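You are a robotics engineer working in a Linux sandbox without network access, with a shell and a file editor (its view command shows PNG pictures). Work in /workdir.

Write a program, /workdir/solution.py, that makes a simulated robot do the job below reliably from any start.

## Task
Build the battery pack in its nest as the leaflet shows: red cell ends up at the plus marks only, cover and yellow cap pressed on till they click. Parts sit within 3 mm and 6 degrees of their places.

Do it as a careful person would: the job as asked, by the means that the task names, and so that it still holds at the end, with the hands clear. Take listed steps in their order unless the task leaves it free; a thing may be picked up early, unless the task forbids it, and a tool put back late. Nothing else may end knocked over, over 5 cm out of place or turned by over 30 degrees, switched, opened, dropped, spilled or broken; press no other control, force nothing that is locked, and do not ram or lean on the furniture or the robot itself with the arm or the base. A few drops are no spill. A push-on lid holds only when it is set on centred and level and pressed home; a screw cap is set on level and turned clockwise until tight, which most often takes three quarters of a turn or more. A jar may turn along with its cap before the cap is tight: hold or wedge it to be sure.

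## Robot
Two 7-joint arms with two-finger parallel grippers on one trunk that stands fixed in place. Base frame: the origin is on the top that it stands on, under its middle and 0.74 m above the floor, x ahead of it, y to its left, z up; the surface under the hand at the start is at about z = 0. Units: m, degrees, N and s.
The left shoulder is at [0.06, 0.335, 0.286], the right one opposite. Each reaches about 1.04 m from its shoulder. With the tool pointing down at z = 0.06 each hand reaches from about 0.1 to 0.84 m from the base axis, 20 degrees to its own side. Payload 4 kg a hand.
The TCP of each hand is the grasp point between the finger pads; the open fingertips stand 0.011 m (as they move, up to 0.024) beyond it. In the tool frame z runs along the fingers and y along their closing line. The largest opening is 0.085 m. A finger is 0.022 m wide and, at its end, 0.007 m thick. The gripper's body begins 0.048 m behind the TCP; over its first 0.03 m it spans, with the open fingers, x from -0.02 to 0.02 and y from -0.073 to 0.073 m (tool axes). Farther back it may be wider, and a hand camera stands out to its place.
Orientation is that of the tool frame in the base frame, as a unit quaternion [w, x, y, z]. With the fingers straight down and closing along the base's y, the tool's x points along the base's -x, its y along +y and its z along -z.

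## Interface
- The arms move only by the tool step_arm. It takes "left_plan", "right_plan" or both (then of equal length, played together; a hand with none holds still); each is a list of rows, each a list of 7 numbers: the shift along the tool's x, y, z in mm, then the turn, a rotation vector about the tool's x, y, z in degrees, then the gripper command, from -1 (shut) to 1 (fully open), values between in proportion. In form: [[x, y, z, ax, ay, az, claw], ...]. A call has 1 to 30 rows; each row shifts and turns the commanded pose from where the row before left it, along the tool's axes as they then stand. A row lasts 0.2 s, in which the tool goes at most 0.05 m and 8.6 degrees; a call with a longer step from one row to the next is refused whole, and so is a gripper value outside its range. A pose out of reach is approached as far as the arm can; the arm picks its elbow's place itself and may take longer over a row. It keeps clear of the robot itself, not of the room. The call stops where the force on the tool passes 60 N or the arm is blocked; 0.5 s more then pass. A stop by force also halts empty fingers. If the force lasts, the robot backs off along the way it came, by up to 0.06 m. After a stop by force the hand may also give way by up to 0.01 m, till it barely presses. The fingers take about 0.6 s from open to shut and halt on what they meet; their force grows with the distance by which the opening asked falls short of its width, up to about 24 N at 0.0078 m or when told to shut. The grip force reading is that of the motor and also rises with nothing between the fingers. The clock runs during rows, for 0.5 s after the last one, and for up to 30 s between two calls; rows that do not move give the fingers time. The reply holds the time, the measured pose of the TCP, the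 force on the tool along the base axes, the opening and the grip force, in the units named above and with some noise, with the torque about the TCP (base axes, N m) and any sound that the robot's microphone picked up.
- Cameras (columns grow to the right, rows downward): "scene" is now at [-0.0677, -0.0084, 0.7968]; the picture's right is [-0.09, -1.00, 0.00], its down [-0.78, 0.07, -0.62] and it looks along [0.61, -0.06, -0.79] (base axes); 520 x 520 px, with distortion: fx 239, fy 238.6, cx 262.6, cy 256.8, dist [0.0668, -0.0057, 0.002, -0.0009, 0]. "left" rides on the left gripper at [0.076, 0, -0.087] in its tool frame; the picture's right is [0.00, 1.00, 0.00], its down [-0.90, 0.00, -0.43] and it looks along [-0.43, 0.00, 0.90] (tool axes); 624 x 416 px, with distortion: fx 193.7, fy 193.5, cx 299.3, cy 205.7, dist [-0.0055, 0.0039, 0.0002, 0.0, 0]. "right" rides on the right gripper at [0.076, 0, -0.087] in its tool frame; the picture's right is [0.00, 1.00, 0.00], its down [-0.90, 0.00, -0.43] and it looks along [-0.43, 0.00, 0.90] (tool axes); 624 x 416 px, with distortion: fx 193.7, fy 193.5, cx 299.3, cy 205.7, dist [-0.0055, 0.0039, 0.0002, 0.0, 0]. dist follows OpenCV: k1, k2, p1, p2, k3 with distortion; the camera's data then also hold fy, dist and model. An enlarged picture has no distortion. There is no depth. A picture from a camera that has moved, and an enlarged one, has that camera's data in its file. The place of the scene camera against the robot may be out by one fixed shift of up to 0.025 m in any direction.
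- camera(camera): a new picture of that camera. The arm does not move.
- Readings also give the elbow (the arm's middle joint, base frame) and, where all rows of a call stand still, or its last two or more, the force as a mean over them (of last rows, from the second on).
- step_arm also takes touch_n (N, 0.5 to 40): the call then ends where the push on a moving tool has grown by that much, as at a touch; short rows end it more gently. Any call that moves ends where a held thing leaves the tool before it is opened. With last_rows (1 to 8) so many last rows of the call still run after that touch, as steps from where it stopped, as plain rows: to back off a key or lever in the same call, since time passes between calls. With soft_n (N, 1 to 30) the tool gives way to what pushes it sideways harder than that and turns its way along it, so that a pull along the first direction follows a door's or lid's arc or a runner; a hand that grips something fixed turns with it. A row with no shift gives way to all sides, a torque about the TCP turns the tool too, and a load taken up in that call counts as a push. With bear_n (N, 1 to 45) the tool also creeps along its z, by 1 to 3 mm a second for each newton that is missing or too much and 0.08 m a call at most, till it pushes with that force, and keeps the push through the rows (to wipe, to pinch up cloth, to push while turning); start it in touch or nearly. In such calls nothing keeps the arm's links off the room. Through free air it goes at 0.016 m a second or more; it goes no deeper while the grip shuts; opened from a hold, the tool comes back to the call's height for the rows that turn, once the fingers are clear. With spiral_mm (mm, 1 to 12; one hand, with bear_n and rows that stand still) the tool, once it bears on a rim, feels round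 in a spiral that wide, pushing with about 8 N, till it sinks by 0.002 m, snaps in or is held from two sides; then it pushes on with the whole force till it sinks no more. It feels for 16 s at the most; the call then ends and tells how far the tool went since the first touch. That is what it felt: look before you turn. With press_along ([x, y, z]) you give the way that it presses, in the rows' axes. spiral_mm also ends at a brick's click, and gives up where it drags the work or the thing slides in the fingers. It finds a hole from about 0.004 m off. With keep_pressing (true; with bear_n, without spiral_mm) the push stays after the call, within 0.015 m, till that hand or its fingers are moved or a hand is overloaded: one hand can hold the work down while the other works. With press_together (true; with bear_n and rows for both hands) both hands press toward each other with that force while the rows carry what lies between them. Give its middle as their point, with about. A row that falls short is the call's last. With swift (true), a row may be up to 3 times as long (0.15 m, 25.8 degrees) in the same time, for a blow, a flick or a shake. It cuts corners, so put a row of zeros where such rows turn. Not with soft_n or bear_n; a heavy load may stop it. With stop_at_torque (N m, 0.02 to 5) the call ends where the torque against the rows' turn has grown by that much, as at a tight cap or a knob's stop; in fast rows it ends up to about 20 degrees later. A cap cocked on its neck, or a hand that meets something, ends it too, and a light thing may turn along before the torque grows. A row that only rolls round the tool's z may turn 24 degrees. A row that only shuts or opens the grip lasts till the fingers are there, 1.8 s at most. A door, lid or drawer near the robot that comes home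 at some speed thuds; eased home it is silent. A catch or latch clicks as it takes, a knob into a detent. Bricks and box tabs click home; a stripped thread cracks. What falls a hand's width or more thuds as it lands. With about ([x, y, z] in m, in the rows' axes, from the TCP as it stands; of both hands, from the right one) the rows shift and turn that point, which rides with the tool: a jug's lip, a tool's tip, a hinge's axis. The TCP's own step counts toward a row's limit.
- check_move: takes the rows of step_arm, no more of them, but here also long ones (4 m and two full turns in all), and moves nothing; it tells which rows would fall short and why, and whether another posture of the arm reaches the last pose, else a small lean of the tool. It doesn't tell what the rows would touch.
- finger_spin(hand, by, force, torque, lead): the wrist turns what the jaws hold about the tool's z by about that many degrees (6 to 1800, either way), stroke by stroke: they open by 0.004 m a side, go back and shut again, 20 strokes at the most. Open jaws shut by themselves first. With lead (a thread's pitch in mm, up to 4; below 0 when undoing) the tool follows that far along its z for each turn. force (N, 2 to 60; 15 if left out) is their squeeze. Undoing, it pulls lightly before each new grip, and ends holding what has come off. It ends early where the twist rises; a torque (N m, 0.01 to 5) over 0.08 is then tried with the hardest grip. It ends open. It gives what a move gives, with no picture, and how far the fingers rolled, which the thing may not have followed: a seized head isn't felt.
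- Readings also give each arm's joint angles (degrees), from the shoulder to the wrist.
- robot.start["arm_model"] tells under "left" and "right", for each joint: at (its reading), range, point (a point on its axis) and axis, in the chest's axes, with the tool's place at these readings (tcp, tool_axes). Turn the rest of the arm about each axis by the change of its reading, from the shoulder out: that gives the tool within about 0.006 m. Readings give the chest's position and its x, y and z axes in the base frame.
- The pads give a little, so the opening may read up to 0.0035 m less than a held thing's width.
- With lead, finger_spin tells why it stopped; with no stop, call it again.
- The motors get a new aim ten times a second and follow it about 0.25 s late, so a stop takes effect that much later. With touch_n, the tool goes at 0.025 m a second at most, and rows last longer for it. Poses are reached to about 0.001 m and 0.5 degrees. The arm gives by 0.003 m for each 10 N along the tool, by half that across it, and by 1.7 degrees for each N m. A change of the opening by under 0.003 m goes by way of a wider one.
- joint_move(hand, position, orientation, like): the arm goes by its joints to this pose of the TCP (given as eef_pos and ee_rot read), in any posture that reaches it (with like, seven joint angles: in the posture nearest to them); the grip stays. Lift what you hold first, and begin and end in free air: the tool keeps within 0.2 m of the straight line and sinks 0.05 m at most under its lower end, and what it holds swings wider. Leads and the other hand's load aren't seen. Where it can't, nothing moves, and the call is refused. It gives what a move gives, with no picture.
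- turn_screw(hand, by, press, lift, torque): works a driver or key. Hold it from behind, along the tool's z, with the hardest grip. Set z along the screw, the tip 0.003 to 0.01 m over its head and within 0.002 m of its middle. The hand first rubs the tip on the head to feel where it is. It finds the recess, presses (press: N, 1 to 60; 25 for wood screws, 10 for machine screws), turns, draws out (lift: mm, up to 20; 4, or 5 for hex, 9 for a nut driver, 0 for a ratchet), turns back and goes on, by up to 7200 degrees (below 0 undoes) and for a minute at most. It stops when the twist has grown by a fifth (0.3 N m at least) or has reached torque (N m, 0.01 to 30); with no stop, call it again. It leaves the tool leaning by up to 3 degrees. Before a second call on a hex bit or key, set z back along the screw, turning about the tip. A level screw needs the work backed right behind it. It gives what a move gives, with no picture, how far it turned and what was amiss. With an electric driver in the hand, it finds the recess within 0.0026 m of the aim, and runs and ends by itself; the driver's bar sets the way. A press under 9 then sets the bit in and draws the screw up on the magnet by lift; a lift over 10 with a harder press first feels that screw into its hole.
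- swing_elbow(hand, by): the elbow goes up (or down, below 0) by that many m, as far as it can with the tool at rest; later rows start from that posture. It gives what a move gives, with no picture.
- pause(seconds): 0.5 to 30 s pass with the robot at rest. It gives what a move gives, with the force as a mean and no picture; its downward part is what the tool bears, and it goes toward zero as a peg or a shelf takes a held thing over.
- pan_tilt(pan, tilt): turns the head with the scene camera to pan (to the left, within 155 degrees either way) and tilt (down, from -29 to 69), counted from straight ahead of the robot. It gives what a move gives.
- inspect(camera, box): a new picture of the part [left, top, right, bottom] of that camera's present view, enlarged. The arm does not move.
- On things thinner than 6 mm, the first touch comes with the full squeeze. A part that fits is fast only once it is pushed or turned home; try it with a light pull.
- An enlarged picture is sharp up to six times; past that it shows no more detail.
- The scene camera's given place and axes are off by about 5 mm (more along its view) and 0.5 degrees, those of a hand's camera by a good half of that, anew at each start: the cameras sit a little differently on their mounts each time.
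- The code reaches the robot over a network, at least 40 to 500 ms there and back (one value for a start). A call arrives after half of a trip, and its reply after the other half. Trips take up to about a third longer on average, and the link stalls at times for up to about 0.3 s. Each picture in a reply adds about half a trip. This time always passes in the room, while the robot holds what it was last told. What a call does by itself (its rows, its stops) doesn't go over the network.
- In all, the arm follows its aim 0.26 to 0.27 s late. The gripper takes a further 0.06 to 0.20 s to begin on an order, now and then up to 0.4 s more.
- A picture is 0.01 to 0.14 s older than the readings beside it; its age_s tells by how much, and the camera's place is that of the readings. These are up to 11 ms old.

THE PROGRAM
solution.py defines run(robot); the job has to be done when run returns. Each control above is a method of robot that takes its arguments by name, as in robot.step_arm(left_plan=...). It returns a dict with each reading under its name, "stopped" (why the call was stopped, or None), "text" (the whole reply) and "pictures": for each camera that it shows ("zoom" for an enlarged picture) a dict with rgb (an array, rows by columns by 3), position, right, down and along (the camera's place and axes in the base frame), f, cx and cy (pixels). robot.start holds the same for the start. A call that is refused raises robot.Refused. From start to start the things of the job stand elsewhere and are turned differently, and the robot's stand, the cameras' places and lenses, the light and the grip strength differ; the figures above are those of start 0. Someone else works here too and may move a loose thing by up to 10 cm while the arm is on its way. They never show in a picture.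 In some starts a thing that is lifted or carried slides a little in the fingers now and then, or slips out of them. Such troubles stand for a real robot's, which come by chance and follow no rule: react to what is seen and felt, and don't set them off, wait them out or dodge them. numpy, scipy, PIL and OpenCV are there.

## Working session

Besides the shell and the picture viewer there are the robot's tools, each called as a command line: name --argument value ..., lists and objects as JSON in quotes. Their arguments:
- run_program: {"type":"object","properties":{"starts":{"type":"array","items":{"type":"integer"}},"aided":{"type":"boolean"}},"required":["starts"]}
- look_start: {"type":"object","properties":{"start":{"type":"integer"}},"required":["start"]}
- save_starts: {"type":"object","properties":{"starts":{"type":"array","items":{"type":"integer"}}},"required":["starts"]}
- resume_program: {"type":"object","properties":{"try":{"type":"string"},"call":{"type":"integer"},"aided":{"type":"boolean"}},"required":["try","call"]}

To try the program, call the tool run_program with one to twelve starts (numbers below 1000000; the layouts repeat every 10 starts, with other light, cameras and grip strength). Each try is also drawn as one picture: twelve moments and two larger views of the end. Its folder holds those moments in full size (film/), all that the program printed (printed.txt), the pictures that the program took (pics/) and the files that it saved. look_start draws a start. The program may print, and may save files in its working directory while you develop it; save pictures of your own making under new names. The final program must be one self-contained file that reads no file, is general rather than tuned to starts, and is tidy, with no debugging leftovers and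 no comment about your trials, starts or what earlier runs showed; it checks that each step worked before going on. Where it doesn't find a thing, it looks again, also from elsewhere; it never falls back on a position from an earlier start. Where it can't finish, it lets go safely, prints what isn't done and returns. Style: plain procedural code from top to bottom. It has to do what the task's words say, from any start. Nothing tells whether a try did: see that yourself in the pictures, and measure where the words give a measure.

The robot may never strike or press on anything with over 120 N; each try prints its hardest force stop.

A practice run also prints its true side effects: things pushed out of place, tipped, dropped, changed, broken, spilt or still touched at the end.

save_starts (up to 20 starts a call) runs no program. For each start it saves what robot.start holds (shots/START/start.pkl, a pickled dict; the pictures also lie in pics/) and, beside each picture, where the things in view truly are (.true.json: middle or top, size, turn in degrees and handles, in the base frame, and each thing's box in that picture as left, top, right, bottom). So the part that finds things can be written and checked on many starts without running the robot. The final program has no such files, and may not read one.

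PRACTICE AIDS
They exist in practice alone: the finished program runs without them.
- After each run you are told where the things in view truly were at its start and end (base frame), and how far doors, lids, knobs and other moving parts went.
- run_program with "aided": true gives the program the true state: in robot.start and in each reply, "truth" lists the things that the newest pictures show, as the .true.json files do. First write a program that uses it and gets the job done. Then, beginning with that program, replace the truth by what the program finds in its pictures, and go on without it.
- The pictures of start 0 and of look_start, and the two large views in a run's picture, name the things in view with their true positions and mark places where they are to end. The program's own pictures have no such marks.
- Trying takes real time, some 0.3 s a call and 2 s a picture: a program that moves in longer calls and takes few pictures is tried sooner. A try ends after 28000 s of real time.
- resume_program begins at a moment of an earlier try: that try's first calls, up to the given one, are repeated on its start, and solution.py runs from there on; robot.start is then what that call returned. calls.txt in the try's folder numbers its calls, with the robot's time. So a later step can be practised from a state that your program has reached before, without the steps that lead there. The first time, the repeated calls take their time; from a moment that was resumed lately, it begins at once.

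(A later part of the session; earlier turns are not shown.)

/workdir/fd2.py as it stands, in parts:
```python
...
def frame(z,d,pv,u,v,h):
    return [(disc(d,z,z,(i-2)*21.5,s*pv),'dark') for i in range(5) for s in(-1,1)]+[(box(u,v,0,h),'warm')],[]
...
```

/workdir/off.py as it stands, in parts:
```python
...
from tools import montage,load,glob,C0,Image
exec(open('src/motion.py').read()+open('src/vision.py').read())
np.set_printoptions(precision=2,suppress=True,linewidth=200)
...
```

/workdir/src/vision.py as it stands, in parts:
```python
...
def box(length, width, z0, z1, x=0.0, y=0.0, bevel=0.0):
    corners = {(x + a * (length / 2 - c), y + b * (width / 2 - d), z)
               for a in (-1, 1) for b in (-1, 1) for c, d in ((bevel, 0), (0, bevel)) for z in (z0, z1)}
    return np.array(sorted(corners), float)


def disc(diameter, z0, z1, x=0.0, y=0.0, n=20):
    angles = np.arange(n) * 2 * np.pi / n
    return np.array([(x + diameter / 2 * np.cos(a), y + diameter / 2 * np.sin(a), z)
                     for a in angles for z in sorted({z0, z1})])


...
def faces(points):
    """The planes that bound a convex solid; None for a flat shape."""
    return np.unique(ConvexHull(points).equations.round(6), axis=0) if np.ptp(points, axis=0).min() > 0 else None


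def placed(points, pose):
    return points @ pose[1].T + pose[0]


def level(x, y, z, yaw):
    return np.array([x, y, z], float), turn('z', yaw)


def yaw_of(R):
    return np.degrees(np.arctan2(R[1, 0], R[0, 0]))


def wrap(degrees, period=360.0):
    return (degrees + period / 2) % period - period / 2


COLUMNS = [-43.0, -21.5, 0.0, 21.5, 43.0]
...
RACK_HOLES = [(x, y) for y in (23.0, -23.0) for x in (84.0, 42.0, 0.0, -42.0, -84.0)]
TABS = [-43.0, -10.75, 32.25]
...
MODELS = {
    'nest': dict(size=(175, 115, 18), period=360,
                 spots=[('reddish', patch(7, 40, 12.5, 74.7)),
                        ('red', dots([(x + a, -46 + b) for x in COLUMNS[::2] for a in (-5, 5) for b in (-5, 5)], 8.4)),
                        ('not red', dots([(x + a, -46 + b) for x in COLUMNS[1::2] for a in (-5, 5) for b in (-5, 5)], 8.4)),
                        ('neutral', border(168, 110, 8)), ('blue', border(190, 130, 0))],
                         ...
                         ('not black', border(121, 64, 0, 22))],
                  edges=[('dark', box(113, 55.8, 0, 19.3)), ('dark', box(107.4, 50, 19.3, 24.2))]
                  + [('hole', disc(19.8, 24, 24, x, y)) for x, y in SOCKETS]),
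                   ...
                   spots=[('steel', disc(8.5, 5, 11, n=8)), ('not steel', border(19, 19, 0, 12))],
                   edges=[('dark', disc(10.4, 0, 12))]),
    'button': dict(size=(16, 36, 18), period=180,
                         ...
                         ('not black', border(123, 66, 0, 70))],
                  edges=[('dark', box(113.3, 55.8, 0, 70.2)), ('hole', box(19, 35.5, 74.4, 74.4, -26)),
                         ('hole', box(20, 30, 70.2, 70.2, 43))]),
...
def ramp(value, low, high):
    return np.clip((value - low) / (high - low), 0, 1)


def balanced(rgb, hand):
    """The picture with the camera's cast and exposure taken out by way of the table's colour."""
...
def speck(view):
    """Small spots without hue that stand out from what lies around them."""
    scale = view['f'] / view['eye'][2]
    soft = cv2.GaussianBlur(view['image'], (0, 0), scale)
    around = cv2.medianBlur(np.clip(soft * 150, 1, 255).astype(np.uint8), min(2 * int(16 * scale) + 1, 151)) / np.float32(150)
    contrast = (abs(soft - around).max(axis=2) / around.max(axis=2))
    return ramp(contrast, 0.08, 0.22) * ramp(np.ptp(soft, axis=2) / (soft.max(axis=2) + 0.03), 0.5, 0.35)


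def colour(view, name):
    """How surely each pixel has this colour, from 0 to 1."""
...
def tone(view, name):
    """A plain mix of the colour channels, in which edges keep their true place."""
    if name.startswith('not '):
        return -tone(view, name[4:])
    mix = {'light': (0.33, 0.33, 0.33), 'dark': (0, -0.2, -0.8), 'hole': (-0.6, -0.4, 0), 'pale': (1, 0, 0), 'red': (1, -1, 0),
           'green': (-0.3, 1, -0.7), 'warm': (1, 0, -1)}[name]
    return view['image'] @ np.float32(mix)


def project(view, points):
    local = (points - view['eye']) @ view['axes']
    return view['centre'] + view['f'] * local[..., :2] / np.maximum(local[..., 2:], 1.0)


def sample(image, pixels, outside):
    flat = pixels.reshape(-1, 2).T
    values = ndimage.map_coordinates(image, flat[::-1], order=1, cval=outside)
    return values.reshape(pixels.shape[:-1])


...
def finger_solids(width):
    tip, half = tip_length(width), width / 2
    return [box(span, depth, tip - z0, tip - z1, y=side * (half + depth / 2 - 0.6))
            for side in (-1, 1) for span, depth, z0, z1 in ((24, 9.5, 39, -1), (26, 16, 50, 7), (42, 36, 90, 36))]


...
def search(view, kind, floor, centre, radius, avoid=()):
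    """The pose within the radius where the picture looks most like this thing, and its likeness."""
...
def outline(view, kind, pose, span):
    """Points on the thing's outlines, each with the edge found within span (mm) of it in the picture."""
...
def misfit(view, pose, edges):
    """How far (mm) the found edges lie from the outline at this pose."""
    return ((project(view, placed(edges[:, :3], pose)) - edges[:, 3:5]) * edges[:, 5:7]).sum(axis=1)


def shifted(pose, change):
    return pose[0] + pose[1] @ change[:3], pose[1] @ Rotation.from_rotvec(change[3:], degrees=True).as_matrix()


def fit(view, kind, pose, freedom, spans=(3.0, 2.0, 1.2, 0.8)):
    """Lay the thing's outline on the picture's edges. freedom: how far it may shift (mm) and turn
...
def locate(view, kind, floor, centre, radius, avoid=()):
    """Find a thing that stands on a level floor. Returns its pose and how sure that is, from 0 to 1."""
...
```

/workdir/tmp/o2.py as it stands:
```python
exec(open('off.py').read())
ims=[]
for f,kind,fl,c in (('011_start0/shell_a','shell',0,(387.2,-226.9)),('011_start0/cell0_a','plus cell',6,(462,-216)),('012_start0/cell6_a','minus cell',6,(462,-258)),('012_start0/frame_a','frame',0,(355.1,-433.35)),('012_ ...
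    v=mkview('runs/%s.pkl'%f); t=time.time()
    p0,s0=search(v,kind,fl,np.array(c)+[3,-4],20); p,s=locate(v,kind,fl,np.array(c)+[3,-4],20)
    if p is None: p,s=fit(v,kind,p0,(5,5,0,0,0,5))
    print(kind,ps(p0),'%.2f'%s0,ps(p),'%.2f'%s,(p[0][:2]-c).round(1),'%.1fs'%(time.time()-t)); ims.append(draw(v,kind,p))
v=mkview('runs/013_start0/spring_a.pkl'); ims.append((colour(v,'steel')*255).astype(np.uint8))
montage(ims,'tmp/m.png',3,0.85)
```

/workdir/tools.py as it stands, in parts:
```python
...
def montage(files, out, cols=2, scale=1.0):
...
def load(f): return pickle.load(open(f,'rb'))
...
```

View /workdir/tmp/m.png

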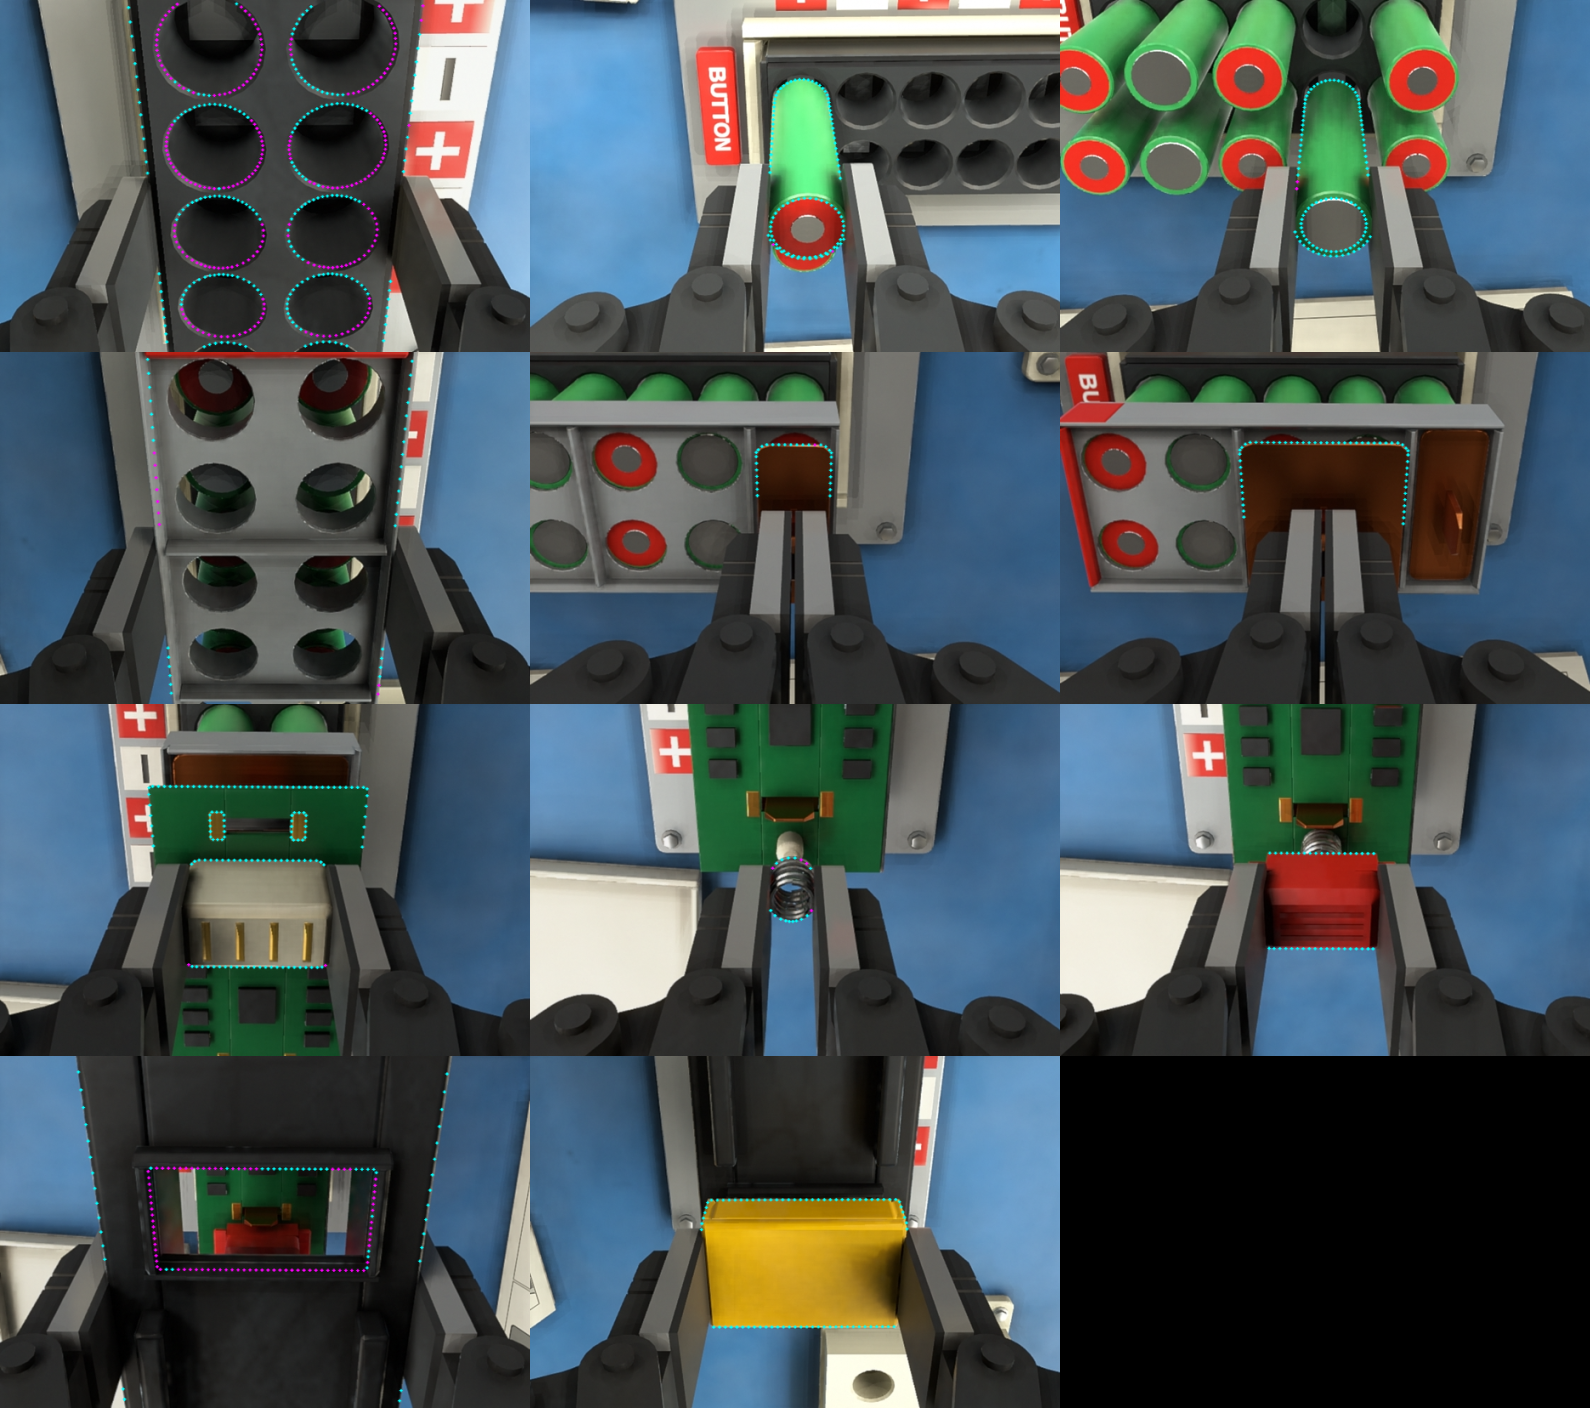

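```bash
cd /workdir; python - <<'EOF'
s=open('src/vision.py').read()
s=s.replace("'dark': (0, -0.2, -0.8), 'hole': (-0.6, -0.4, 0),","'dark': (-0.33, -0.33, -0.33), 'black': (0.7, 0, -1.4), 'hole': (-0.6, -0.4, 0),")
s=s.replace("[('dark', box(113, 55.8, 0, 19.3)), ('dark', box(107.4, 50, 19.3, 24.2))]","[('black', box(113, 55.8, 0, 19.3)), ('black', box(107.4, 50, 19.3, 24.2))]")
s=s.replace("('dark', box(113.3, 55.8, 0, 70.2))","('black', box(113.3, 56, 0, 70))")
s=s.replace("ramp(contrast, 0.08, 0.22)","ramp(contrast, 0.16, 0.34)")
s=s.replace("edges=[('dark', disc(10.4, 0, 12))]","edges=[('coil', disc(10.4, 0, 12))]")
s=s.replace("""        return -tone(view, name[4:])
""","""        return -tone(view, name[4:])
    if name == 'coil':
        size = 2 * int(2 * view['f'] / view['eye'][2]) + 1
        return cv2.morphologyEx(tone(view, 'dark'), cv2.MORPH_CLOSE, cv2.getStructuringElement(cv2.MORPH_ELLIPSE, (size, size)))
""")
open('src/vision.py','w').write(s)

open('src/motion.py','w').write('''"""Builds the battery pack in its nest, in the order of the leaflet. Lengths are in mm, angles in degrees."""
import cv2
import numpy as np
from scipy import ndimage
from scipy.optimize import least_squares
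from scipy.spatial import ConvexHull
from scipy.spatial.transform import Rotation

HANDS = ('left', 'right')
SIDE = {'left': 1, 'right': -1}
DOWN = np.diag([-1.0, 1.0, -1.0])
UP = np.array([0.0, 0.0, 1.0])

now = {}        # the latest readings
sounds = []     # what has been heard
aim = {}        # hand -> commanded position and orientation
jaws = {}       # hand -> commanded opening
lens = {}       # hand -> its camera's place, axes and lens as given at the start
mount = {}      # hand -> correction of that camera's place and turn
gains = {}      # hand -> colour balance of that camera
where = {}      # thing -> its pose, while it stands outside the pack
kinds = {}      # thing -> its kind
pack = {}       # pose of the nest and height of what has been built in it


class Trouble(Exception):
    """A step did not work."""


# ---------------------------------------------------------------- moving

def turn(axis, degrees):
    return Rotation.from_euler(axis, degrees, degrees=True).as_matrix()


def upright(yaw):
    return turn('z', yaw) @ DOWN


def heading(hand, R):
    """The yaw of a tool that points down, counted within the range of this hand's wrist."""
    middle = 180 - 15 * SIDE[hand]
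    return middle + wrap(yaw_of(R @ DOWN) - middle)


def tcp(hand):
    w, x, y, z = now[hand + '_ee_rot']
    return np.array(now[hand + '_eef_pos']) * 1000, Rotation.from_quat([x, y, z, w]).as_matrix()


def opening(hand):
    return now[hand + '_gripper_width'] * 1000


def force(hand):
    return np.array(now[hand + '_wrist_force'])


def tip_length(width):
    """How far the fingertips stand beyond the TCP at this opening."""
    return np.sqrt(57.5 ** 2 - (width / 2 - 5.5) ** 2) - 33.0


def angle_between(a, b):
    return np.degrees(Rotation.from_matrix(a.T @ b).magnitude())


def note(reply):
    now.update(reply)
    sounds.append(reply.get('heard') or '')


def move(robot, hand, targets, width=None, step=30.0, rest=2, **options):
    """Go through the poses on straight lines. Returns why the arm stopped, or None."""
    if width is not None:
        jaws[hand] = width
    claw = float(np.clip(jaws[hand] / 42.6 - 1, -1, 1))
    p, R = aim[hand]
    rows = []
    for goal, goal_R in targets:
        p0, R0 = p, R
        spin = Rotation.from_matrix(R0.T @ goal_R).as_rotvec()
        n = int(max(1, np.ceil(np.linalg.norm(goal - p0) / step), np.ceil(np.degrees(np.linalg.norm(spin)) / 8)))
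        for k in range(1, n + 1):
            shift = np.round(R.T @ (p0 + (goal - p0) * k / n - p), 1)
            left_to_turn = R.T @ R0 @ Rotation.from_rotvec(spin * k / n).as_matrix()
            twist = np.round(Rotation.from_matrix(left_to_turn).as_rotvec(degrees=True), 1)
            rows.append([*map(float, shift), *map(float, twist), claw])
            p, R = p + R @ shift, R @ Rotation.from_rotvec(twist, degrees=True).as_matrix()
    rows += [[0.0] * 6 + [claw]] * rest
    for first in range(0, len(rows), 30):
        note(robot.step_arm(**{hand + '_plan': rows[first:first + 30]}, **options))
        if now['stopped']:
            aim[hand] = tcp(hand)
            return now['stopped']
    at, at_R = tcp(hand)
    if rest and np.linalg.norm(force(hand)) < 2.5:
        astray = np.linalg.norm(at - p) > 4 or angle_between(at_R, R) > 2
        share = 1.0 if astray else 0.15
        p = p + share * (at - p)
        R = R @ Rotation.from_rotvec(share * Rotation.from_matrix(R.T @ at_R).as_rotvec()).as_matrix()
    aim[hand] = p, R
    return None


def settle(robot, hand, p, R):
    """Take out the error that friction in the joints has left, sideways above all."""
    for _ in range(3):
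        at, at_R = tcp(hand)
        if np.hypot(*(p - at)[:2]) < 0.4 and abs(p[2] - at[2]) < 1.2 and angle_between(at_R, R) < 0.5:
            return None
        stopped = move(robot, hand, [(aim[hand][0] + 0.8 * (p - at), R @ at_R.T @ aim[hand][1])])
        if stopped:
            return stopped
    return None


def travel(robot, hand, p, R, height, width=None):
    """Rise to the height, cross over and come down to the pose."""
    p0, R0 = aim[hand]
    height = max(height, p[2])
    start, end = np.r_[p0[:2], max(height, p0[2])], np.r_[p[:2], height]
    a, b = heading(hand, R0), heading(hand, R)
    way = [(start, R0)] if start[2] > p0[2] + 1 else []
    if abs(a - b) > 120:
        way.append(((start + end) / 2, upright((a + b) / 2)))
    way += [(end, R)] + ([(p, R)] if height > p[2] + 1 else [])
    stopped = move(robot, hand, way, width)
    if stopped:
        raise Trouble(stopped)
    if np.linalg.norm(tcp(hand)[0] - p) > 6:
        raise Trouble('the %s hand fell short of its goal' % hand)


def set_jaws(robot, hand, width):
    move(robot, hand, [], width=width, rest=3)
    return opening(hand)
''')

open('src/main.py','w').write('''

# ---------------------------------------------------------------- looking

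def mounted(view, correction):
    """The view with its camera put where the correction of the mount says."""
    axes = view['given axes']
    return dict(view, eye=view['tool'][0] + axes @ (lens[view['hand']]['place'] + correction[:3]),
                axes=axes @ Rotation.from_rotvec(correction[3:], degrees=True).as_matrix())


def look(robot, hand, points=None):
    """An enlarged picture from a hand's camera that holds these points, or else a wide one."""
    p, R = tcp(hand)
    camera = lens[hand]
    width, height = camera['size']
    if points is None:
        middle, half = camera['centre'] + [0, -0.42 * camera['f']], 0.64 * camera['f']
    else:
        axes = R @ camera['axes']
        pixels = project(dict(camera, eye=p + axes @ camera['place'], axes=axes), points).clip(0, camera['size'])
        middle = (pixels.min(axis=0) + pixels.max(axis=0)) / 2
        half = max(np.ptp(pixels[:, 0]) / 3, np.ptp(pixels[:, 1]) / 2, 35)
    half = np.array([1.5, 1]) * min(half, height / 2, width / 3)
    middle = np.clip(middle, half, camera['size'] - half)
    picture = robot.inspect(camera=hand, box=[int(round(v)) for v in (*(middle - half), *(middle + half))])['pictures']['zoom']
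    view = {'hand': hand, 'tool': (p, R), 'given axes': np.array([picture[k] for k in ('right', 'down', 'along')]).T,
            'f': picture['f'], 'centre': np.array([picture['cx'], picture['cy']]),
            'image': balanced(picture['rgb'], hand), 'colours': {},
            'fingers': [faces(placed(solid, (p, R))) for solid in finger_solids(opening(hand))]}
    return mounted(view, mount[hand])


def surround(kind, pose, margin):
    length, width, height = MODELS[kind]['size']
    return placed(box(length + 2 * margin, width + 2 * margin, 0, height), pose)


def park(robot, hand):
    travel(robot, hand, np.array([420.0, pack.get('y', 0) + 400 * SIDE[hand], 300.0]), upright(180), 300)


def survey(robot):
    """Wide pictures of the whole table."""
    views = []
    for hand in HANDS:
        for y in (190, 440):
            travel(robot, hand, np.array([400.0, y * SIDE[hand], 330.0]), upright(180), 330, 85)
            views.append(look(robot, hand))
    return views


def best_in(views, kind, floors, avoid=()):
    finds = [locate(view, kind, floor, np.array([420, view['eye'][1]]), 300, avoid) for view in views for floor in floors]
    return max(finds, key=lambda find: find[1])


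def calibrate(robot, nest):
    """Fit the nest's pose and the mounts of both hand cameras to pictures of the nest's marks."""
    shots = []
    for hand in HANDS:
        for yaw, height in ((180, 200), (180 + 90 * SIDE[hand], 105), (180, 105), (180 - 90 * SIDE[hand], 105)):
            R = upright(yaw)
            travel(robot, hand, nest[0] + height * UP - 30 * R[:, 0], R, height, 85)
            view = look(robot, hand, surround('nest', nest, -5))
            pose, _ = search(view, 'nest', 0, nest[0], 12)
            if pose is not None:
                pose, share = fit(view, 'nest', pose, (5, 5, 4, 0.5, 0.5, 3))
                edges = outline(view, 'nest', pose, 0.8)
                if share > 0.5:
                    shots.append((view, edges[edges[:, 7] > 0]))
        if sum(view['hand'] == hand for view, _ in shots) < 3:
            raise Trouble("the nest's marks could not be measured")
        park(robot, hand)
    spread = np.tile([4, 4, 4, 0.4, 0.4, 0.4], 2)

    def errors(x):
        pose = level(x[0], x[1], 0, x[2])
        corrections = dict(zip(HANDS, x[3:].reshape(2, 6)))
        return np.concatenate([misfit(mounted(view, corrections[view['hand']]), pose, edges) for view, edges in shots]
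                              + [0.5 * x[3:] / spread])

    x = least_squares(errors, np.r_[nest[0][:2], yaw_of(nest[1]), np.zeros(12)]).x
    x = least_squares(errors, x, loss='soft_l1', f_scale=0.2).x
    mount.update(zip(HANDS, x[3:].reshape(2, 6)))
    return level(x[0], x[1], 0, x[2])


# ---------------------------------------------------------------- gripping

# Ways to hold each kind, the best first: the axis along which the fingers close, the width there,
# the grip's place along the part's length and the height of the fingertips over its foot.
GRIPS = {
    'shell': [('y', width, x, z) for width, z in ((55.8, 13), (50, 20.3)) for x in (0, 14, -14, 28, -28)],
    'plus cell': [('x', 18, 0, 50)],
    'minus cell': [('x', 18, 0, 52)],
    'frame': [('y', 50, x, z) for z in (4, 10) for x in (0, 14, -14, 28, -28)],
    'narrow plate': [('x', 2, 0, 6)],
    'wide plate': [('x', 2, 0, 6)],
    'board': [('y', 32, -26, z) for z in (7, 13)],
    'spring': [('y', 10.4, 4, 3.5)],
    'button': [('y', 26, 0, 6)],
    'cover': [('y', 56, x, z) for z in (42, 56) for x in (0, 15, -15)],
    'cap': [(axis, width, 0, z) for z in (3, 7) for axis, width in (('y', 44.6), ('x', 28.6))],
}


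def obstacles(but):
    """Boxes (pose, length, width, top) of all that stands on the table."""
    boxes = [(pose, *MODELS[kinds[name]]['size'][:2], pose[0][2] + MODELS[kinds[name]]['size'][2])
             for name, pose in where.items() if name != but]
    return boxes + [(pack['nest'], 175, 115, 12), (pack['nest'], 127, 69, 19), (pack['nest'], 114, 57, pack['top'])]


def clearance(tool, width, boxes):
    """The least gap between the gripper, coming straight down to this pose, and the boxes."""
    half, tip = width / 2, tip_length(width)
    profile = [(11, half, 0), (11, half + 8, 0), (13, half + 14, 9), (13, half + 16, 33), (18, half + 32, 43),
               (20, half + 34, 60), (20, max(half + 34, 60), 80), (38, 72, 100)]
    points = [(a * x, b * y, tip - h) for x, y, h in profile for a in (-1, -0.5, 0, 0.5, 1) for b in (-1, 1)]
    points = placed(np.array(points + [(x, y, -70) for x in (50, 75, 100) for y in (-25, 0, 25)], float), tool)
    gaps = []
    for pose, length, breadth, top in boxes:
        local = abs((points - pose[0]) @ pose[1])
        beside = np.maximum(local[:, 0] - length / 2, local[:, 1] - breadth / 2)
        gaps.append(np.maximum(beside, points[:, 2] - top + 1).min())
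    return min(gaps)


def joined(a, b):
    return a[0] + a[1] @ b[0], a[1] @ b[1]


def inverse(pose):
    return -pose[1].T @ pose[0], pose[1].T


def alike(kind, pose, like=None):
    """The poses in which the thing looks the same as in this one."""
    period = MODELS[kind]['period']
    if period:
        return [shifted(pose, [0, 0, 0, 0, 0, angle]) for angle in range(0, 360, period)]
    return [level(*pose[0], yaw_of(like[1]) + angle) for angle in range(0, 360, 45)]


def plan_grip(hand, name, goal):
    """The best way to take the thing so that it can be set at the goal."""
    kind, boxes, options = kinds[name], obstacles(name), []
    easy = 180 - 25 * SIDE[hand]
    for rank, (axis, width, x, z) in enumerate(GRIPS[kind]):
        for yaw in (0, 180) if axis == 'y' else (90, 270):
            grip = np.array([x, 0, z + tip_length(width)]), upright(yaw)
            ends = alike(kind, goal, goal)[::4] if 'cell' in kind else [goal] if kind == 'spring' else alike(kind, goal)
            for pose in alike(kind, where[name], goal):
                for play in (10, 6):
                    tool = joined(pose, grip)
                    gap = clearance(tool, width + play, boxes)
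                    for end in ends:
                        strain = max(abs(heading(hand, R) - easy) for R in (tool[1], end[1] @ grip[1]))
                        cost = 30 * max(0, 3 - gap) + rank + (10 - play) + strain / 50 + 5 * max(0, strain - 135)
                        options.append((cost, dict(pose=pose, grip=grip, end=end, width=width, open=width + play)))
    return min(options, key=lambda option: option[0])[1]


def sky():
    """The height that clears all on the table."""
    return max(top for *_, top in obstacles(None)) + 14


def find_again(robot, hand, name):
    """Look for a thing that is not where it was: first around that place, then over the whole table."""
    kind, old = kinds[name], where[name]
    others = [pose[0] for other, pose in where.items() if other != name and kinds[other] == kind] + [pack['nest'][0]]
    floors = sorted({old[0][2], 0, 4})
    travel(robot, hand, np.array([max(old[0][0] - 70, 330), old[0][1], 230]), upright(180), 230, 85)
    pose, sure = best_in([look(robot, hand)], kind, floors, others)
    if sure < 0.3:
        pose, sure = best_in(survey(robot), kind, floors, others)
    if sure < 0.3:
        raise Trouble('the %s is not to be found' % name)
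    where[name] = pose


def pick(robot, hand, name, goal):
    """Take the thing. Returns the plan, with the thing's pose in the tool frame."""
    kind, low = kinds[name], False
    for _ in range(8):
        plan = plan_grip(hand, name, goal)
        pose = plan['pose']
        p, R = joined(pose, plan['grip'])
        tip = tip_length(plan['open'])
        top = pose[0][2] + MODELS[kind]['size'][2]
        hover = np.r_[p[:2], top + 22 + tip]
        if not low and clearance((hover, R), plan['open'], obstacles(name)) < 25:
            hover[2] = max(hover[2], sky() + tip)
        travel(robot, hand, hover, R, hover[2] if low else sky() + tip + 10, plan['open'])
        view = look(robot, hand, surround(kind, pose, 14))
        found, sure = locate(view, kind, pose[0][2], pose[0], 12)
        if sure < 0.3:
            low = False
            find_again(robot, hand, name)
            continue
        found = min(alike(kind, found, pose), key=lambda other: angle_between(other[1], pose[1]))
        where[name] = found
        if np.linalg.norm(found[0] - pose[0]) < 6 and angle_between(found[1], pose[1]) < 6 and hover[2] < top + 40 + tip:
            break
        low = angle_between(found[1], pose[1]) < 20
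    else:
        raise Trouble('the %s does not stay in view' % name)
    p, R = joined(found, plan['grip'])
    above = np.r_[p[:2], top + 3 + tip]
    if move(robot, hand, [(above, R)]) or move(robot, hand, [(p, R)], step=4, touch_n=4):
        raise Trouble('the fingers met something beside the %s' % name)
    before = tcp(hand)
    width = set_jaws(robot, hand, 0)
    if not plan['width'] - min(2.5, plan['width'] / 2) < width < plan['width'] + 2:
        raise Trouble('the fingers did not close on the %s' % name)
    seen, meant = joined(inverse(before), found), inverse(plan['grip'])
    plan['held'] = np.array([seen[0][0], meant[0][1], seen[0][2]]), meant[1]
    plan['holds'] = width
    return plan


def check_hold(robot, hand, name, plan):
    """See how the thing sits in the fingers now."""
    if abs(opening(hand) - plan['holds']) > min(2.5, plan['holds'] / 2):
        raise Trouble('the %s has left the fingers' % name)
    kind, tool = kinds[name], tcp(hand)
    pose = joined(tool, plan['held'])
    view = look(robot, hand, surround(kind, pose, 6))
    across = abs(plan['held'][1].T[:, 1])
    found, share = fit(view, kind, pose, np.r_[3 - 2.6 * across, 0.3 + 4 * across])
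    return joined(inverse(tool), found), share


# ---------------------------------------------------------------- setting in

NUDGES = [(0, 0), (0, 0), (1, 0), (-1, 0), (0, 1), (0, -1), (1, 1), (-1, -1), (1, -1), (-1, 1), (2, 0), (-2, 0), (0, 2), (0, -2)]


def insert(robot, hand, name, plan, entry, lowest, push):
    """Lower the held thing until its foot is at the goal, or at the lowest height that the fingers allow.
    entry is the height at which its foot can first meet something."""
    end = plan['end']

    def tool_at(height, nudge=(0, 0)):
        return joined((np.r_[end[0][:2] + nudge, height], end[1]), inverse(plan['held']))

    def foot():
        return joined(tcp(hand), plan['held'])[0][2]

    p, R = tcp(hand)
    below = -plan['held'][0] @ R.T @ UP
    if move(robot, hand, [(aim[hand][0] + 24 * UP, aim[hand][1])], step=8, rest=0):
        raise Trouble('the %s could not be lifted' % name)
    travel(robot, hand, *tool_at(entry + 8), sky() + below)
    check_hold(robot, hand, name, plan)
    for nudge in NUDGES:
        nudge = 1.1 * np.array(nudge)
        stopped = move(robot, hand, [tool_at(entry + 1.5, nudge)], step=4, touch_n=push) or settle(robot, hand, *tool_at(entry + 1.5, nudge))
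        if stopped:
            raise Trouble('the %s met something over its place' % name)
        stop = max(lowest, end[0][2] - 2.5)
        bias = (aim[hand][0] - tool_at(entry + 1.5, nudge)[0]) * [0.5, 0.5, 0]
        p, R = tool_at(stop, nudge)
        move(robot, hand, [(p + bias, R)], step=3, touch_n=push)
        if abs(opening(hand) - plan['holds']) > min(2.5, plan['holds'] / 2):
            raise Trouble('the %s has left the fingers' % name)
        if foot() < max(lowest, end[0][2]) + 1.6:
            return
        move(robot, hand, [tool_at(entry + 5, nudge)], step=8)
    raise Trouble('the %s does not go in' % name)


def press(robot, hand, limit):
    """Push on in small steps until something clicks. Returns whether it did."""
    del sounds[:]
    p, R = aim[hand]
    for depth in np.arange(1.2, 18, 1.2):
        stopped = move(robot, hand, [(p - depth * UP, R)], rest=3)
        if 'snap' in ' '.join(sounds) or stopped or force(hand)[2] > limit:
            break
    move(robot, hand, [(tcp(hand)[0], R)])
    return 'snap' in ' '.join(sounds)


def let_go(robot, hand, width, height):
    set_jaws(robot, hand, width)
    p, R = aim[hand]
    move(robot, hand, [(np.r_[p[:2], max(p[2], height)], R)], step=12)


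def fit_in(robot, name, x, y, seat, entry, push=6, fingers_above=0):
    """Take the thing and set it in the pack with its foot at (x, y, seat) in the nest's axes."""
    kind = kinds[name]
    goal = joined(pack['nest'], level(x, y, seat, 0))
    hand = 'left' if where[name][0][1] > pack['y'] else 'right'
    if pack.get('hand', hand) != hand:
        park(robot, pack['hand'])
    pack['hand'] = hand
    plan = pick(robot, hand, name, goal)
    del where[name]
    tips = -plan['held'][0] @ plan['held'][1] @ UP - tip_length(plan['width'])
    del sounds[:]
    insert(robot, hand, name, plan, entry, fingers_above - tips, push)
    top = seat + MODELS[kind]['size'][2]
    pack['top'] = max(pack['top'], top)
    clicked = 'snap' in ' '.join(sounds)
    if kind in ('cover', 'cap') and not clicked:
        clicked = press(robot, hand, 14)
    let_go(robot, hand, plan['width'] + 6, pack['top'] + 50)
    if kind in ('cover', 'cap') and not clicked:
        spot = joined(goal, (np.array([10, 0, 70]) if kind == 'cover' else 12.3 * UP, np.eye(3)))[0]
        R = aim[hand][1]
        travel(robot, hand, spot + (tip_length(0) + 15) * UP, R, 0, 0)
        move(robot, hand, [(spot + (tip_length(0) - 2) * UP, R)], step=2, touch_n=3)
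        clicked = press(robot, hand, 27)
        let_go(robot, hand, 40, pack['top'] + 50)
    view = look(robot, hand, surround(kind, goal, 10))
    found, share = fit(view, kind, plan['end'], (3, 3, 0, 0, 0, 3))
    return found, share, clicked


def nearest(kind):
    names = [name for name in where if kinds[name] == kind]
    if not names:
        raise Trouble('no %s is left' % kind)
    return min(names, key=lambda name: np.linalg.norm(where[name][0] - pack['nest'][0]))


def add(name, kind, pose):
    where[name], kinds[name] = pose, kind


def take_stock(robot):
    views = survey(robot)
    nest, sure = best_in(views, 'nest', [0])
    if sure < 0.3:
        raise Trouble('the nest is not to be found')
    pack.update(y=nest[0][1], top=19)
    pack['nest'] = calibrate(robot, nest)
    views = [mounted(view, mount[view['hand']]) for view in views]
    for name, kind, floor in (('rack', 'rack', 0), ('shell', 'shell', 0), ('frame', 'frame', 0), ('cap', 'cap', 0),
                              ('board', 'board', 0), ('cover', 'cover', 0), ('narrow plate', 'narrow plate', 4),
                              ('wide plate', 'wide plate', 4), ('other wide plate', 'wide plate', 4), ('button', 'button', 4)):
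        pose, sure = best_in(views, kind, [floor], [where[other][0] for other in where if kinds[other] == kind])
        if sure < 0.12:
            raise Trouble('the %s is not to be found' % name)
        add(name, kind, pose)
    row = where['button'][0] - where['narrow plate'][0]
    add('spring', 'spring', level(*(where['button'][0] - 41 * row / np.linalg.norm(row)), 0))
    view = max(views, key=lambda view: -abs(view['eye'][1] - where['rack'][0][1]))
    for k, (x, y) in enumerate(RACK_HOLES):
        pose = joined(where['rack'], level(x, y, 6, 0))
        redness = sample(colour(view, 'reddish'), project(view, placed(disc(11, 65, 65), pose)), 0).mean()
        add('cell %d' % (k + 1), 'plus cell' if redness > 0.4 else 'minus cell', pose)


def build(robot):
    take_stock(robot)
    fit_in(robot, 'shell', 0, 0, 8, 19, 8)
    for x in COLUMNS[::2]:
        for y in (12.5, -12.5):
            fit_in(robot, nearest('plus cell'), x, y, 11, 32.5)
    for x in COLUMNS[1::2]:
        for y in (12.5, -12.5):
            fit_in(robot, nearest('minus cell'), x, y, 11, 32.5, fingers_above=78)
    fit_in(robot, 'frame', 0, 0, 66, 77)
    fit_in(robot, 'narrow plate', TABS[0], 0, 77.2, 82.5, 4)
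    fit_in(robot, nearest('wide plate'), TABS[1], 0, 77.2, 82.5, 4)
    fit_in(robot, nearest('wide plate'), TABS[2], 0, 77.2, 82.5, 4)
    fit_in(robot, 'board', 0, 0, 81.6, 94, 4)
    fit_in(robot, 'spring', 43, 0, 83, 92, 3)
    fit_in(robot, 'button', 43, 0, 87, 96, 3)
    fit_in(robot, 'cover', 0, 0, 28.5, 106, 4)
    fit_in(robot, 'cap', -26, 0, 99, 106, 4)


def run(robot):
    note(robot.start)
    for hand in HANDS:
        picture, (p, R) = robot.start['pictures'][hand], tcp(hand)
        axes = np.array([picture[k] for k in ('right', 'down', 'along')]).T
        lens[hand] = dict(place=(np.array(picture['position']) * 1000 - p) @ axes, axes=R.T @ axes, f=picture['f'],
                          centre=np.array([picture['cx'], picture['cy']]), size=np.array(picture['rgb'].shape[1::-1]))
        mount[hand], jaws[hand] = np.zeros(6), 85
    for hand in HANDS:
        note(robot.joint_move(hand=hand, position=[0.42, 0.24 * SIDE[hand], 0.33], orientation=[0, 1, 0, 0],
                              like=[20, 25, 0, 85, 0, 70, -20]))
        aim[hand] = tcp(hand)
    try:
        build(robot)
    except Trouble as trouble:
        print('Not finished:', trouble)
    for hand in HANDS:
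        park(robot, hand)
''')

open('src/dev.py','w').write('''

# ==== DEV
import pickle, time, traceback
np.set_printoptions(suppress=True, precision=1, linewidth=200)
LOG = open('log.txt', 'w')
def log(*a): print(*a, file=LOG, flush=True)
def ps(p): return 'none' if p is None else '%s%s' % (p[0].round(1), Rotation.from_matrix(p[1]).as_euler('xyz', degrees=True).round(1))
D = dict(n=0, calls=0, truth=None)
def wrap_(name, after=None, before=None):
    f = globals()[name]
    def g(*a, **k):
        if before: before(*a, **k)
        r = f(*a, **k)
        if after: after(r, *a, **k)
        return r
    globals()[name] = g
def a_look(v, robot, hand, points=None):
    D['n'] += 1; v['n'] = D['n']
    d = {k: x for k, x in v.items() if k not in ('image', 'colours')}; d['jpg'] = cv2.imencode('.png', D['rgb'][..., ::-1])[1]; d['gain'] = gains.get(hand); d['truth'] = D['truth']
    d['lens'] = dict(lens); d['pack'] = dict(pack); d['w'] = opening(hand)
    pickle.dump(d, open('v%03d.pkl' % D['n'], 'wb'))
wrap_('look', a_look)
wrap_('locate', lambda r, v, kind, floor, c, rad, avoid=(): (rad < 200 or r[1] > .2) and log('  locate v%d' % v['n'], kind, ps(r[0]), '%.2f' % r[1]))
wrap_('calibrate', lambda r, *a: log('calib', ps(r), mount))
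wrap_('pick', lambda r, robot, hand, name, goal: log('  picked', hand, 'psi %.0f' % heading(hand, tcp(hand)[1]), 'grip', r['grip'][0], 'held', r['held'][0], 'w %.1f' % r['holds'], 'f', now[hand + '_finger_force']))
def a_hold(r, robot, hand, name, plan):
    log('  hold v%d' % D['n'], r[0][0] - plan['held'][0], Rotation.from_matrix(r[0][1] @ plan['held'][1].T).as_rotvec(degrees=True), '%.2f' % r[1])
wrap_('check_hold', a_hold)
wrap_('insert', lambda r, robot, hand, name, plan, *a: log('  inserted', ps(joined(inverse(plan['end']), joined(tcp(hand), plan['held'])))))
wrap_('fit_in', lambda r, robot, name, x, y, seat, *a, **k: log('  after v%d' % D['n'], ps(joined(inverse(joined(pack['nest'], level(x, y, seat, 0))), r[0])), '%.2f' % r[1], r[2]),
      lambda robot, name, *a, **k: log(name, 'call', D['calls'], 't', now['clock']))
run0 = run
def run(robot):
    t0 = time.time()
    def hook(name):
        f = getattr(robot, name)
        def g(**k):
            D['calls'] += 1
            r = f(**k)
            if name == 'inspect': D['rgb'] = r['pictures']['zoom']['rgb']; D['truth'] = r.get('truth')
            extra = [l for l in r['text'].split('\\n') if not l.startswith(('left', 'right', 'clock', 'chest', 'head ', 'truth')) and 'as much as was asked' not in l]
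            if extra and name != 'inspect': log('    >> call', D['calls'], r.get('clock'), *[l[:230] for l in extra])
            if r.get('stopped') and name == 'step_arm':
                h = 'left' if 'left_plan' in k else 'right'; log('    stop', D['calls'], np.array(r[h + '_eef_pos']) * 1000, r[h + '_wrist_force'], 'w', r[h + '_gripper_width'])
            return r
        setattr(robot, name, g)
    for n in ('step_arm', 'inspect', 'joint_move'): hook(n)
    try: run0(robot)
    except Exception: log(traceback.format_exc()); print(traceback.format_exc()[-400:])
    log('END', D['calls'], now['clock'], 'real %.0f' % (time.time() - t0))
''')
EOF
cat > mk.sh <<'EOF'
cat src/motion.py src/vision.py src/main.py src/dev.py > solution.py; python -m py_compile solution.py
EOF
sh mk.sh; python tmp/o2.py | grep -E "shell|spring|cover"
```

```text
shell [ 385.2 -225.8    0. ] [ 0.   0.  83.7] 0.62 [ 387.5 -226.3    0. ] [ 0.   0.  84.3] 0.31 [0.3 0.6] 0.1s
spring [532.1 244.5   4. ] [0. 0. 0.] 0.94 [532.2 246.3   4. ] [0. 0. 0.] 0.51 [-3.6 -2.5] 0.1s
cover [391.4 315.7   0. ] [ 0.   0.  85.1] 0.41 [392.8 316.4   0. ] [ 0.   0.  85.2] 0.25 [0.4 0.2] 0.1s
```

run_program --starts '[11]' --aided true

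```text
start 11: the program ran to its end; ended at 149 s after 60 calls; force stops 0; side effects: none; picture: runs/016_start11/film.png
truly, at the start (base frame, m): pack shell middle [0.389, -0.217, 0.012], turned 107.0 degrees; pack cell middle [0.462, -0.216, 0.039], turned 90.0 degrees; pack cell middle [0.462, -0.3, 0.039], turned 90.0 degrees; pack cell middle [0.462, -0.258, 0.039], turned 90.0 degrees; pack cell middle [0.462, -0.342, 0.039], turned 90.0 degrees; pack cell middle [0.462, -0.384, 0.039], turned 90.0 degrees; pack cell middle [0.508, -0.258, 0.039], turned 90.0 degrees; pack cell middle [0.508, -0.216, 0.039], turned 90.0 degrees; pack cell middle [0.508, -0.3, 0.039], turned 90.0 degrees; pack cell middle [0.508, -0.342, 0.039], turned 90.0 degrees; pack cell middle [0.508, -0.384, 0.039], turned 90.0 degrees; cell frame middle [0.285, -0.274, 0.008], turned 93.0 degrees; narrow bus plate middle [0.562, 0.079, 0.012], turned 91.0 degrees; wide bus plate middle [0.561, 0.131, 0.012], turned 91.0 degrees; wide bus plate middle [0.56, 0.192, 0.012], turned 91.0 degrees; protection board middle [0.404, 0.148, 0.011], turned 65.0 degrees
truly, at the end (base frame, m): pack shell middle [0.389, -0.217, 0.012], turned 107.0 degrees; pack cell middle [0.462, -0.216, 0.039], turned 90.0 degrees; pack cell middle [0.462, -0.3, 0.039], turned 90.0 degrees; pack cell middle [0.462, -0.258, 0.039], turned 90.0 degrees; pack cell middle [0.462, -0.342, 0.039], turned 90.0 degrees; pack cell middle [0.462, -0.384, 0.039], turned 90.0 degrees; pack cell middle [0.508, -0.258, 0.039], turned 90.0 degrees; pack cell middle [0.508, -0.216, 0.039], turned 90.0 degrees; pack cell middle [0.508, -0.3, 0.039], turned 90.0 degrees; pack cell middle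 [0.508, -0.342, 0.039], turned 90.0 degrees; pack cell middle [0.508, -0.384, 0.039], turned 90.0 degrees; cell frame middle [0.285, -0.274, 0.008], turned 93.0 degrees; narrow bus plate middle [0.562, 0.079, 0.012], turned 91.0 degrees; wide bus plate middle [0.561, 0.131, 0.012], turned 91.0 degrees; wide bus plate middle [0.56, 0.192, 0.012], turned 91.0 degrees; protection board middle [0.404, 0.148, 0.011], turned 65.0 degrees
Not finished: the shell does not stay in view
```

```bash
cd /workdir; cat >> off.py <<'EOF'
exec(open('src/main.py').read())
def lv(run,n):
    d=load(glob.glob('runs/%03d_*'%run)[0]+'/v%03d.pkl'%n if isinstance(run,int) else glob.glob('runs/'+run+'*')[0]+'/v%03d.pkl'%n)
    d['rgb']=cv2.imdecode(d['jpg'],1)[...,::-1].copy(); gains[d['hand']]=d['gain']; d['image']=balanced(d['rgb'],d['hand']); d['colours']={}
    lens.update(d['lens']); pack.update(d['pack']); return d
def vm(run,ns,cols=3,scale=0.8):
    ims=[]
    for n in ns:
        im=lv(run,n)['rgb']; cv2.putText(im,str(n),(5,25),0,0.8,(255,255,0),2); ims.append(im)
    montage(ims,'tmp/m.png',cols,scale)
EOF
cut -c1-200 runs/016_start11/log.txt; python -c "
exec(open('off.py').read()); vm(16,[1,2,3,4,5,6,13,14,15])"
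```

```text
  locate v1 nest [424.6 -55.2   0. ][ 0.   0.  90.4] 0.67
  locate v3 nest [427.7 -50.2   0. ][ 0.  0. 90.] 0.69
calib [424.9 -49.9   0. ][ 0.   0.  91.2] {'left': array([-2. , -0.4,  0.5,  0.3, -0. , -1.1]), 'right': array([-1.4,  2. , -1.4, -0.2,  0.5, -0.9])}
  locate v3 rack [ 487.8 -292.5    0. ][ 0.   0.  90.1] 0.28
  locate v4 rack [ 481.9 -303.6    0. ][ 0.   0.  90.7] 0.32
  locate v3 shell [ 390.8 -217.2    0. ][  0.    0.  108.8] 0.77
  locate v4 shell [ 385.3 -218.     0. ][  0.    0.  107.9] 0.87
  locate v1 frame [262.1 -20.2   0. ][ 0.   0.  85.7] 0.22
  locate v3 frame [ 287.6 -276.     0. ][ 0.   0.  94.5] 0.74
  locate v4 frame [ 282.7 -276.6    0. ][ 0.   0.  94.9] 0.71
  locate v3 cap [ 430.3 -478.6    0. ][ 0.   0.  81.1] 1.00
  locate v4 cap [ 425.2 -479.4    0. ][ 0.  0. 81.] 1.00
  locate v1 board [406.1 148.2   0. ][ 0.   0.  66.2] 1.00
  locate v2 board [411.1 148.9   0. ][ 0.   0.  66.2] 0.87
  locate v1 cover [403.1 303.2   0. ][  0.    0.  100.5] 0.55
  locate v1 narrow plate [565.5  82.4   4. ][ 0.   0.  92.2] 1.00
  locate v2 narrow plate [565.1 206.1   4. ][ 0.   0.  92.2] 0.57
  locate v3 narrow plate [557.   82.2   4. ][ 0.   0.  92.3] 1.00
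  locate v1 wide plate [560.8 195.3   4. ][ 0.   0.  92.3] 1.00
  locate v2 wide plate [565.7 195.9   4. ][ 0.   0.  92.3] 1.00
  locate v1 wide plate [563.4 134.4   4. ][ 0.   0.  92.3] 1.00
  locate v2 wide plate [572.9 196.2   4. ][ 0.   0.  92.8] 0.26
  locate v1 button [556.9 287.3   4. ][ 0.   0.  92.9] 0.80
  locate v2 button [561.7 287.2   4. ][ 0.   0.  91.8] 0.90
shell call 28 t 69.8
  locate v13 shell [ 390.4 -215.     0. ][  0.   0. 114.] 0.22
  locate v14 shell [ 389.2 -216.4    0. ][  0.    0.  108.2] 0.72
  locate v14 shell [ 389.7 -216.9    4. ][  0.    0.  108.1] 0.62
  locate v15 shell [ 391.9 -214.8    0. ][  0.    0.  112.3] 0.21
  locate v16 shell [ 389.8 -216.2    0. ][  0.    0.  108.9] 0.63
  locate v16 shell [ 391.7 -216.3    4. ][  0.    0.  111.8] 0.34
  locate v17 shell [ 390.9 -214.5    0. ][  0.    0.  113.6] 0.19
  locate v18 shell [ 389.1 -216.5    0. ][  0.   0. 108.] 0.69
  locate v18 shell [ 389.8 -216.8    4. ][  0.    0.  108.5] 0.59
  locate v19 shell [ 389.8 -213.4    0. ][  0.    0.  107.6] 0.22
  locate v20 shell [ 389.2 -216.2    0. ][  0.    0.  107.8] 0.67
  locate v20 shell [ 391.  -215.8    4. ][  0.    0.  111.4] 0.39
  locate v21 shell [ 391.3 -214.9    0. ][  0.    0.  113.7] 0.19
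  locate v22 shell [ 389.2 -216.5    0. ][  0.    0.  107.8] 0.70
  locate v22 shell [ 391.1 -216.9    4. ][  0.    0.  110.5] 0.39
  locate v23 shell [ 390.7 -215.1    0. ][  0.    0.  113.6] 0.22
  locate v24 shell [ 389.1 -216.4    0. ][  0.    0.  107.8] 0.65
  locate v24 shell [ 389.6 -216.9    4. ][  0.    0.  108.2] 0.54
  locate v25 shell [ 390.7 -216.9    0. ][  0.    0.  107.7] 0.55
  locate v26 shell [ 389.6 -213.8    0. ][  0.    0.  107.6] 0.23
  locate v27 shell [ 389.1 -216.3    0. ][  0.    0.  107.9] 0.70
  locate v27 shell [ 389.8 -216.6    4. ][  0.    0.  108.5] 0.60
END 60 148.8 real 252
```

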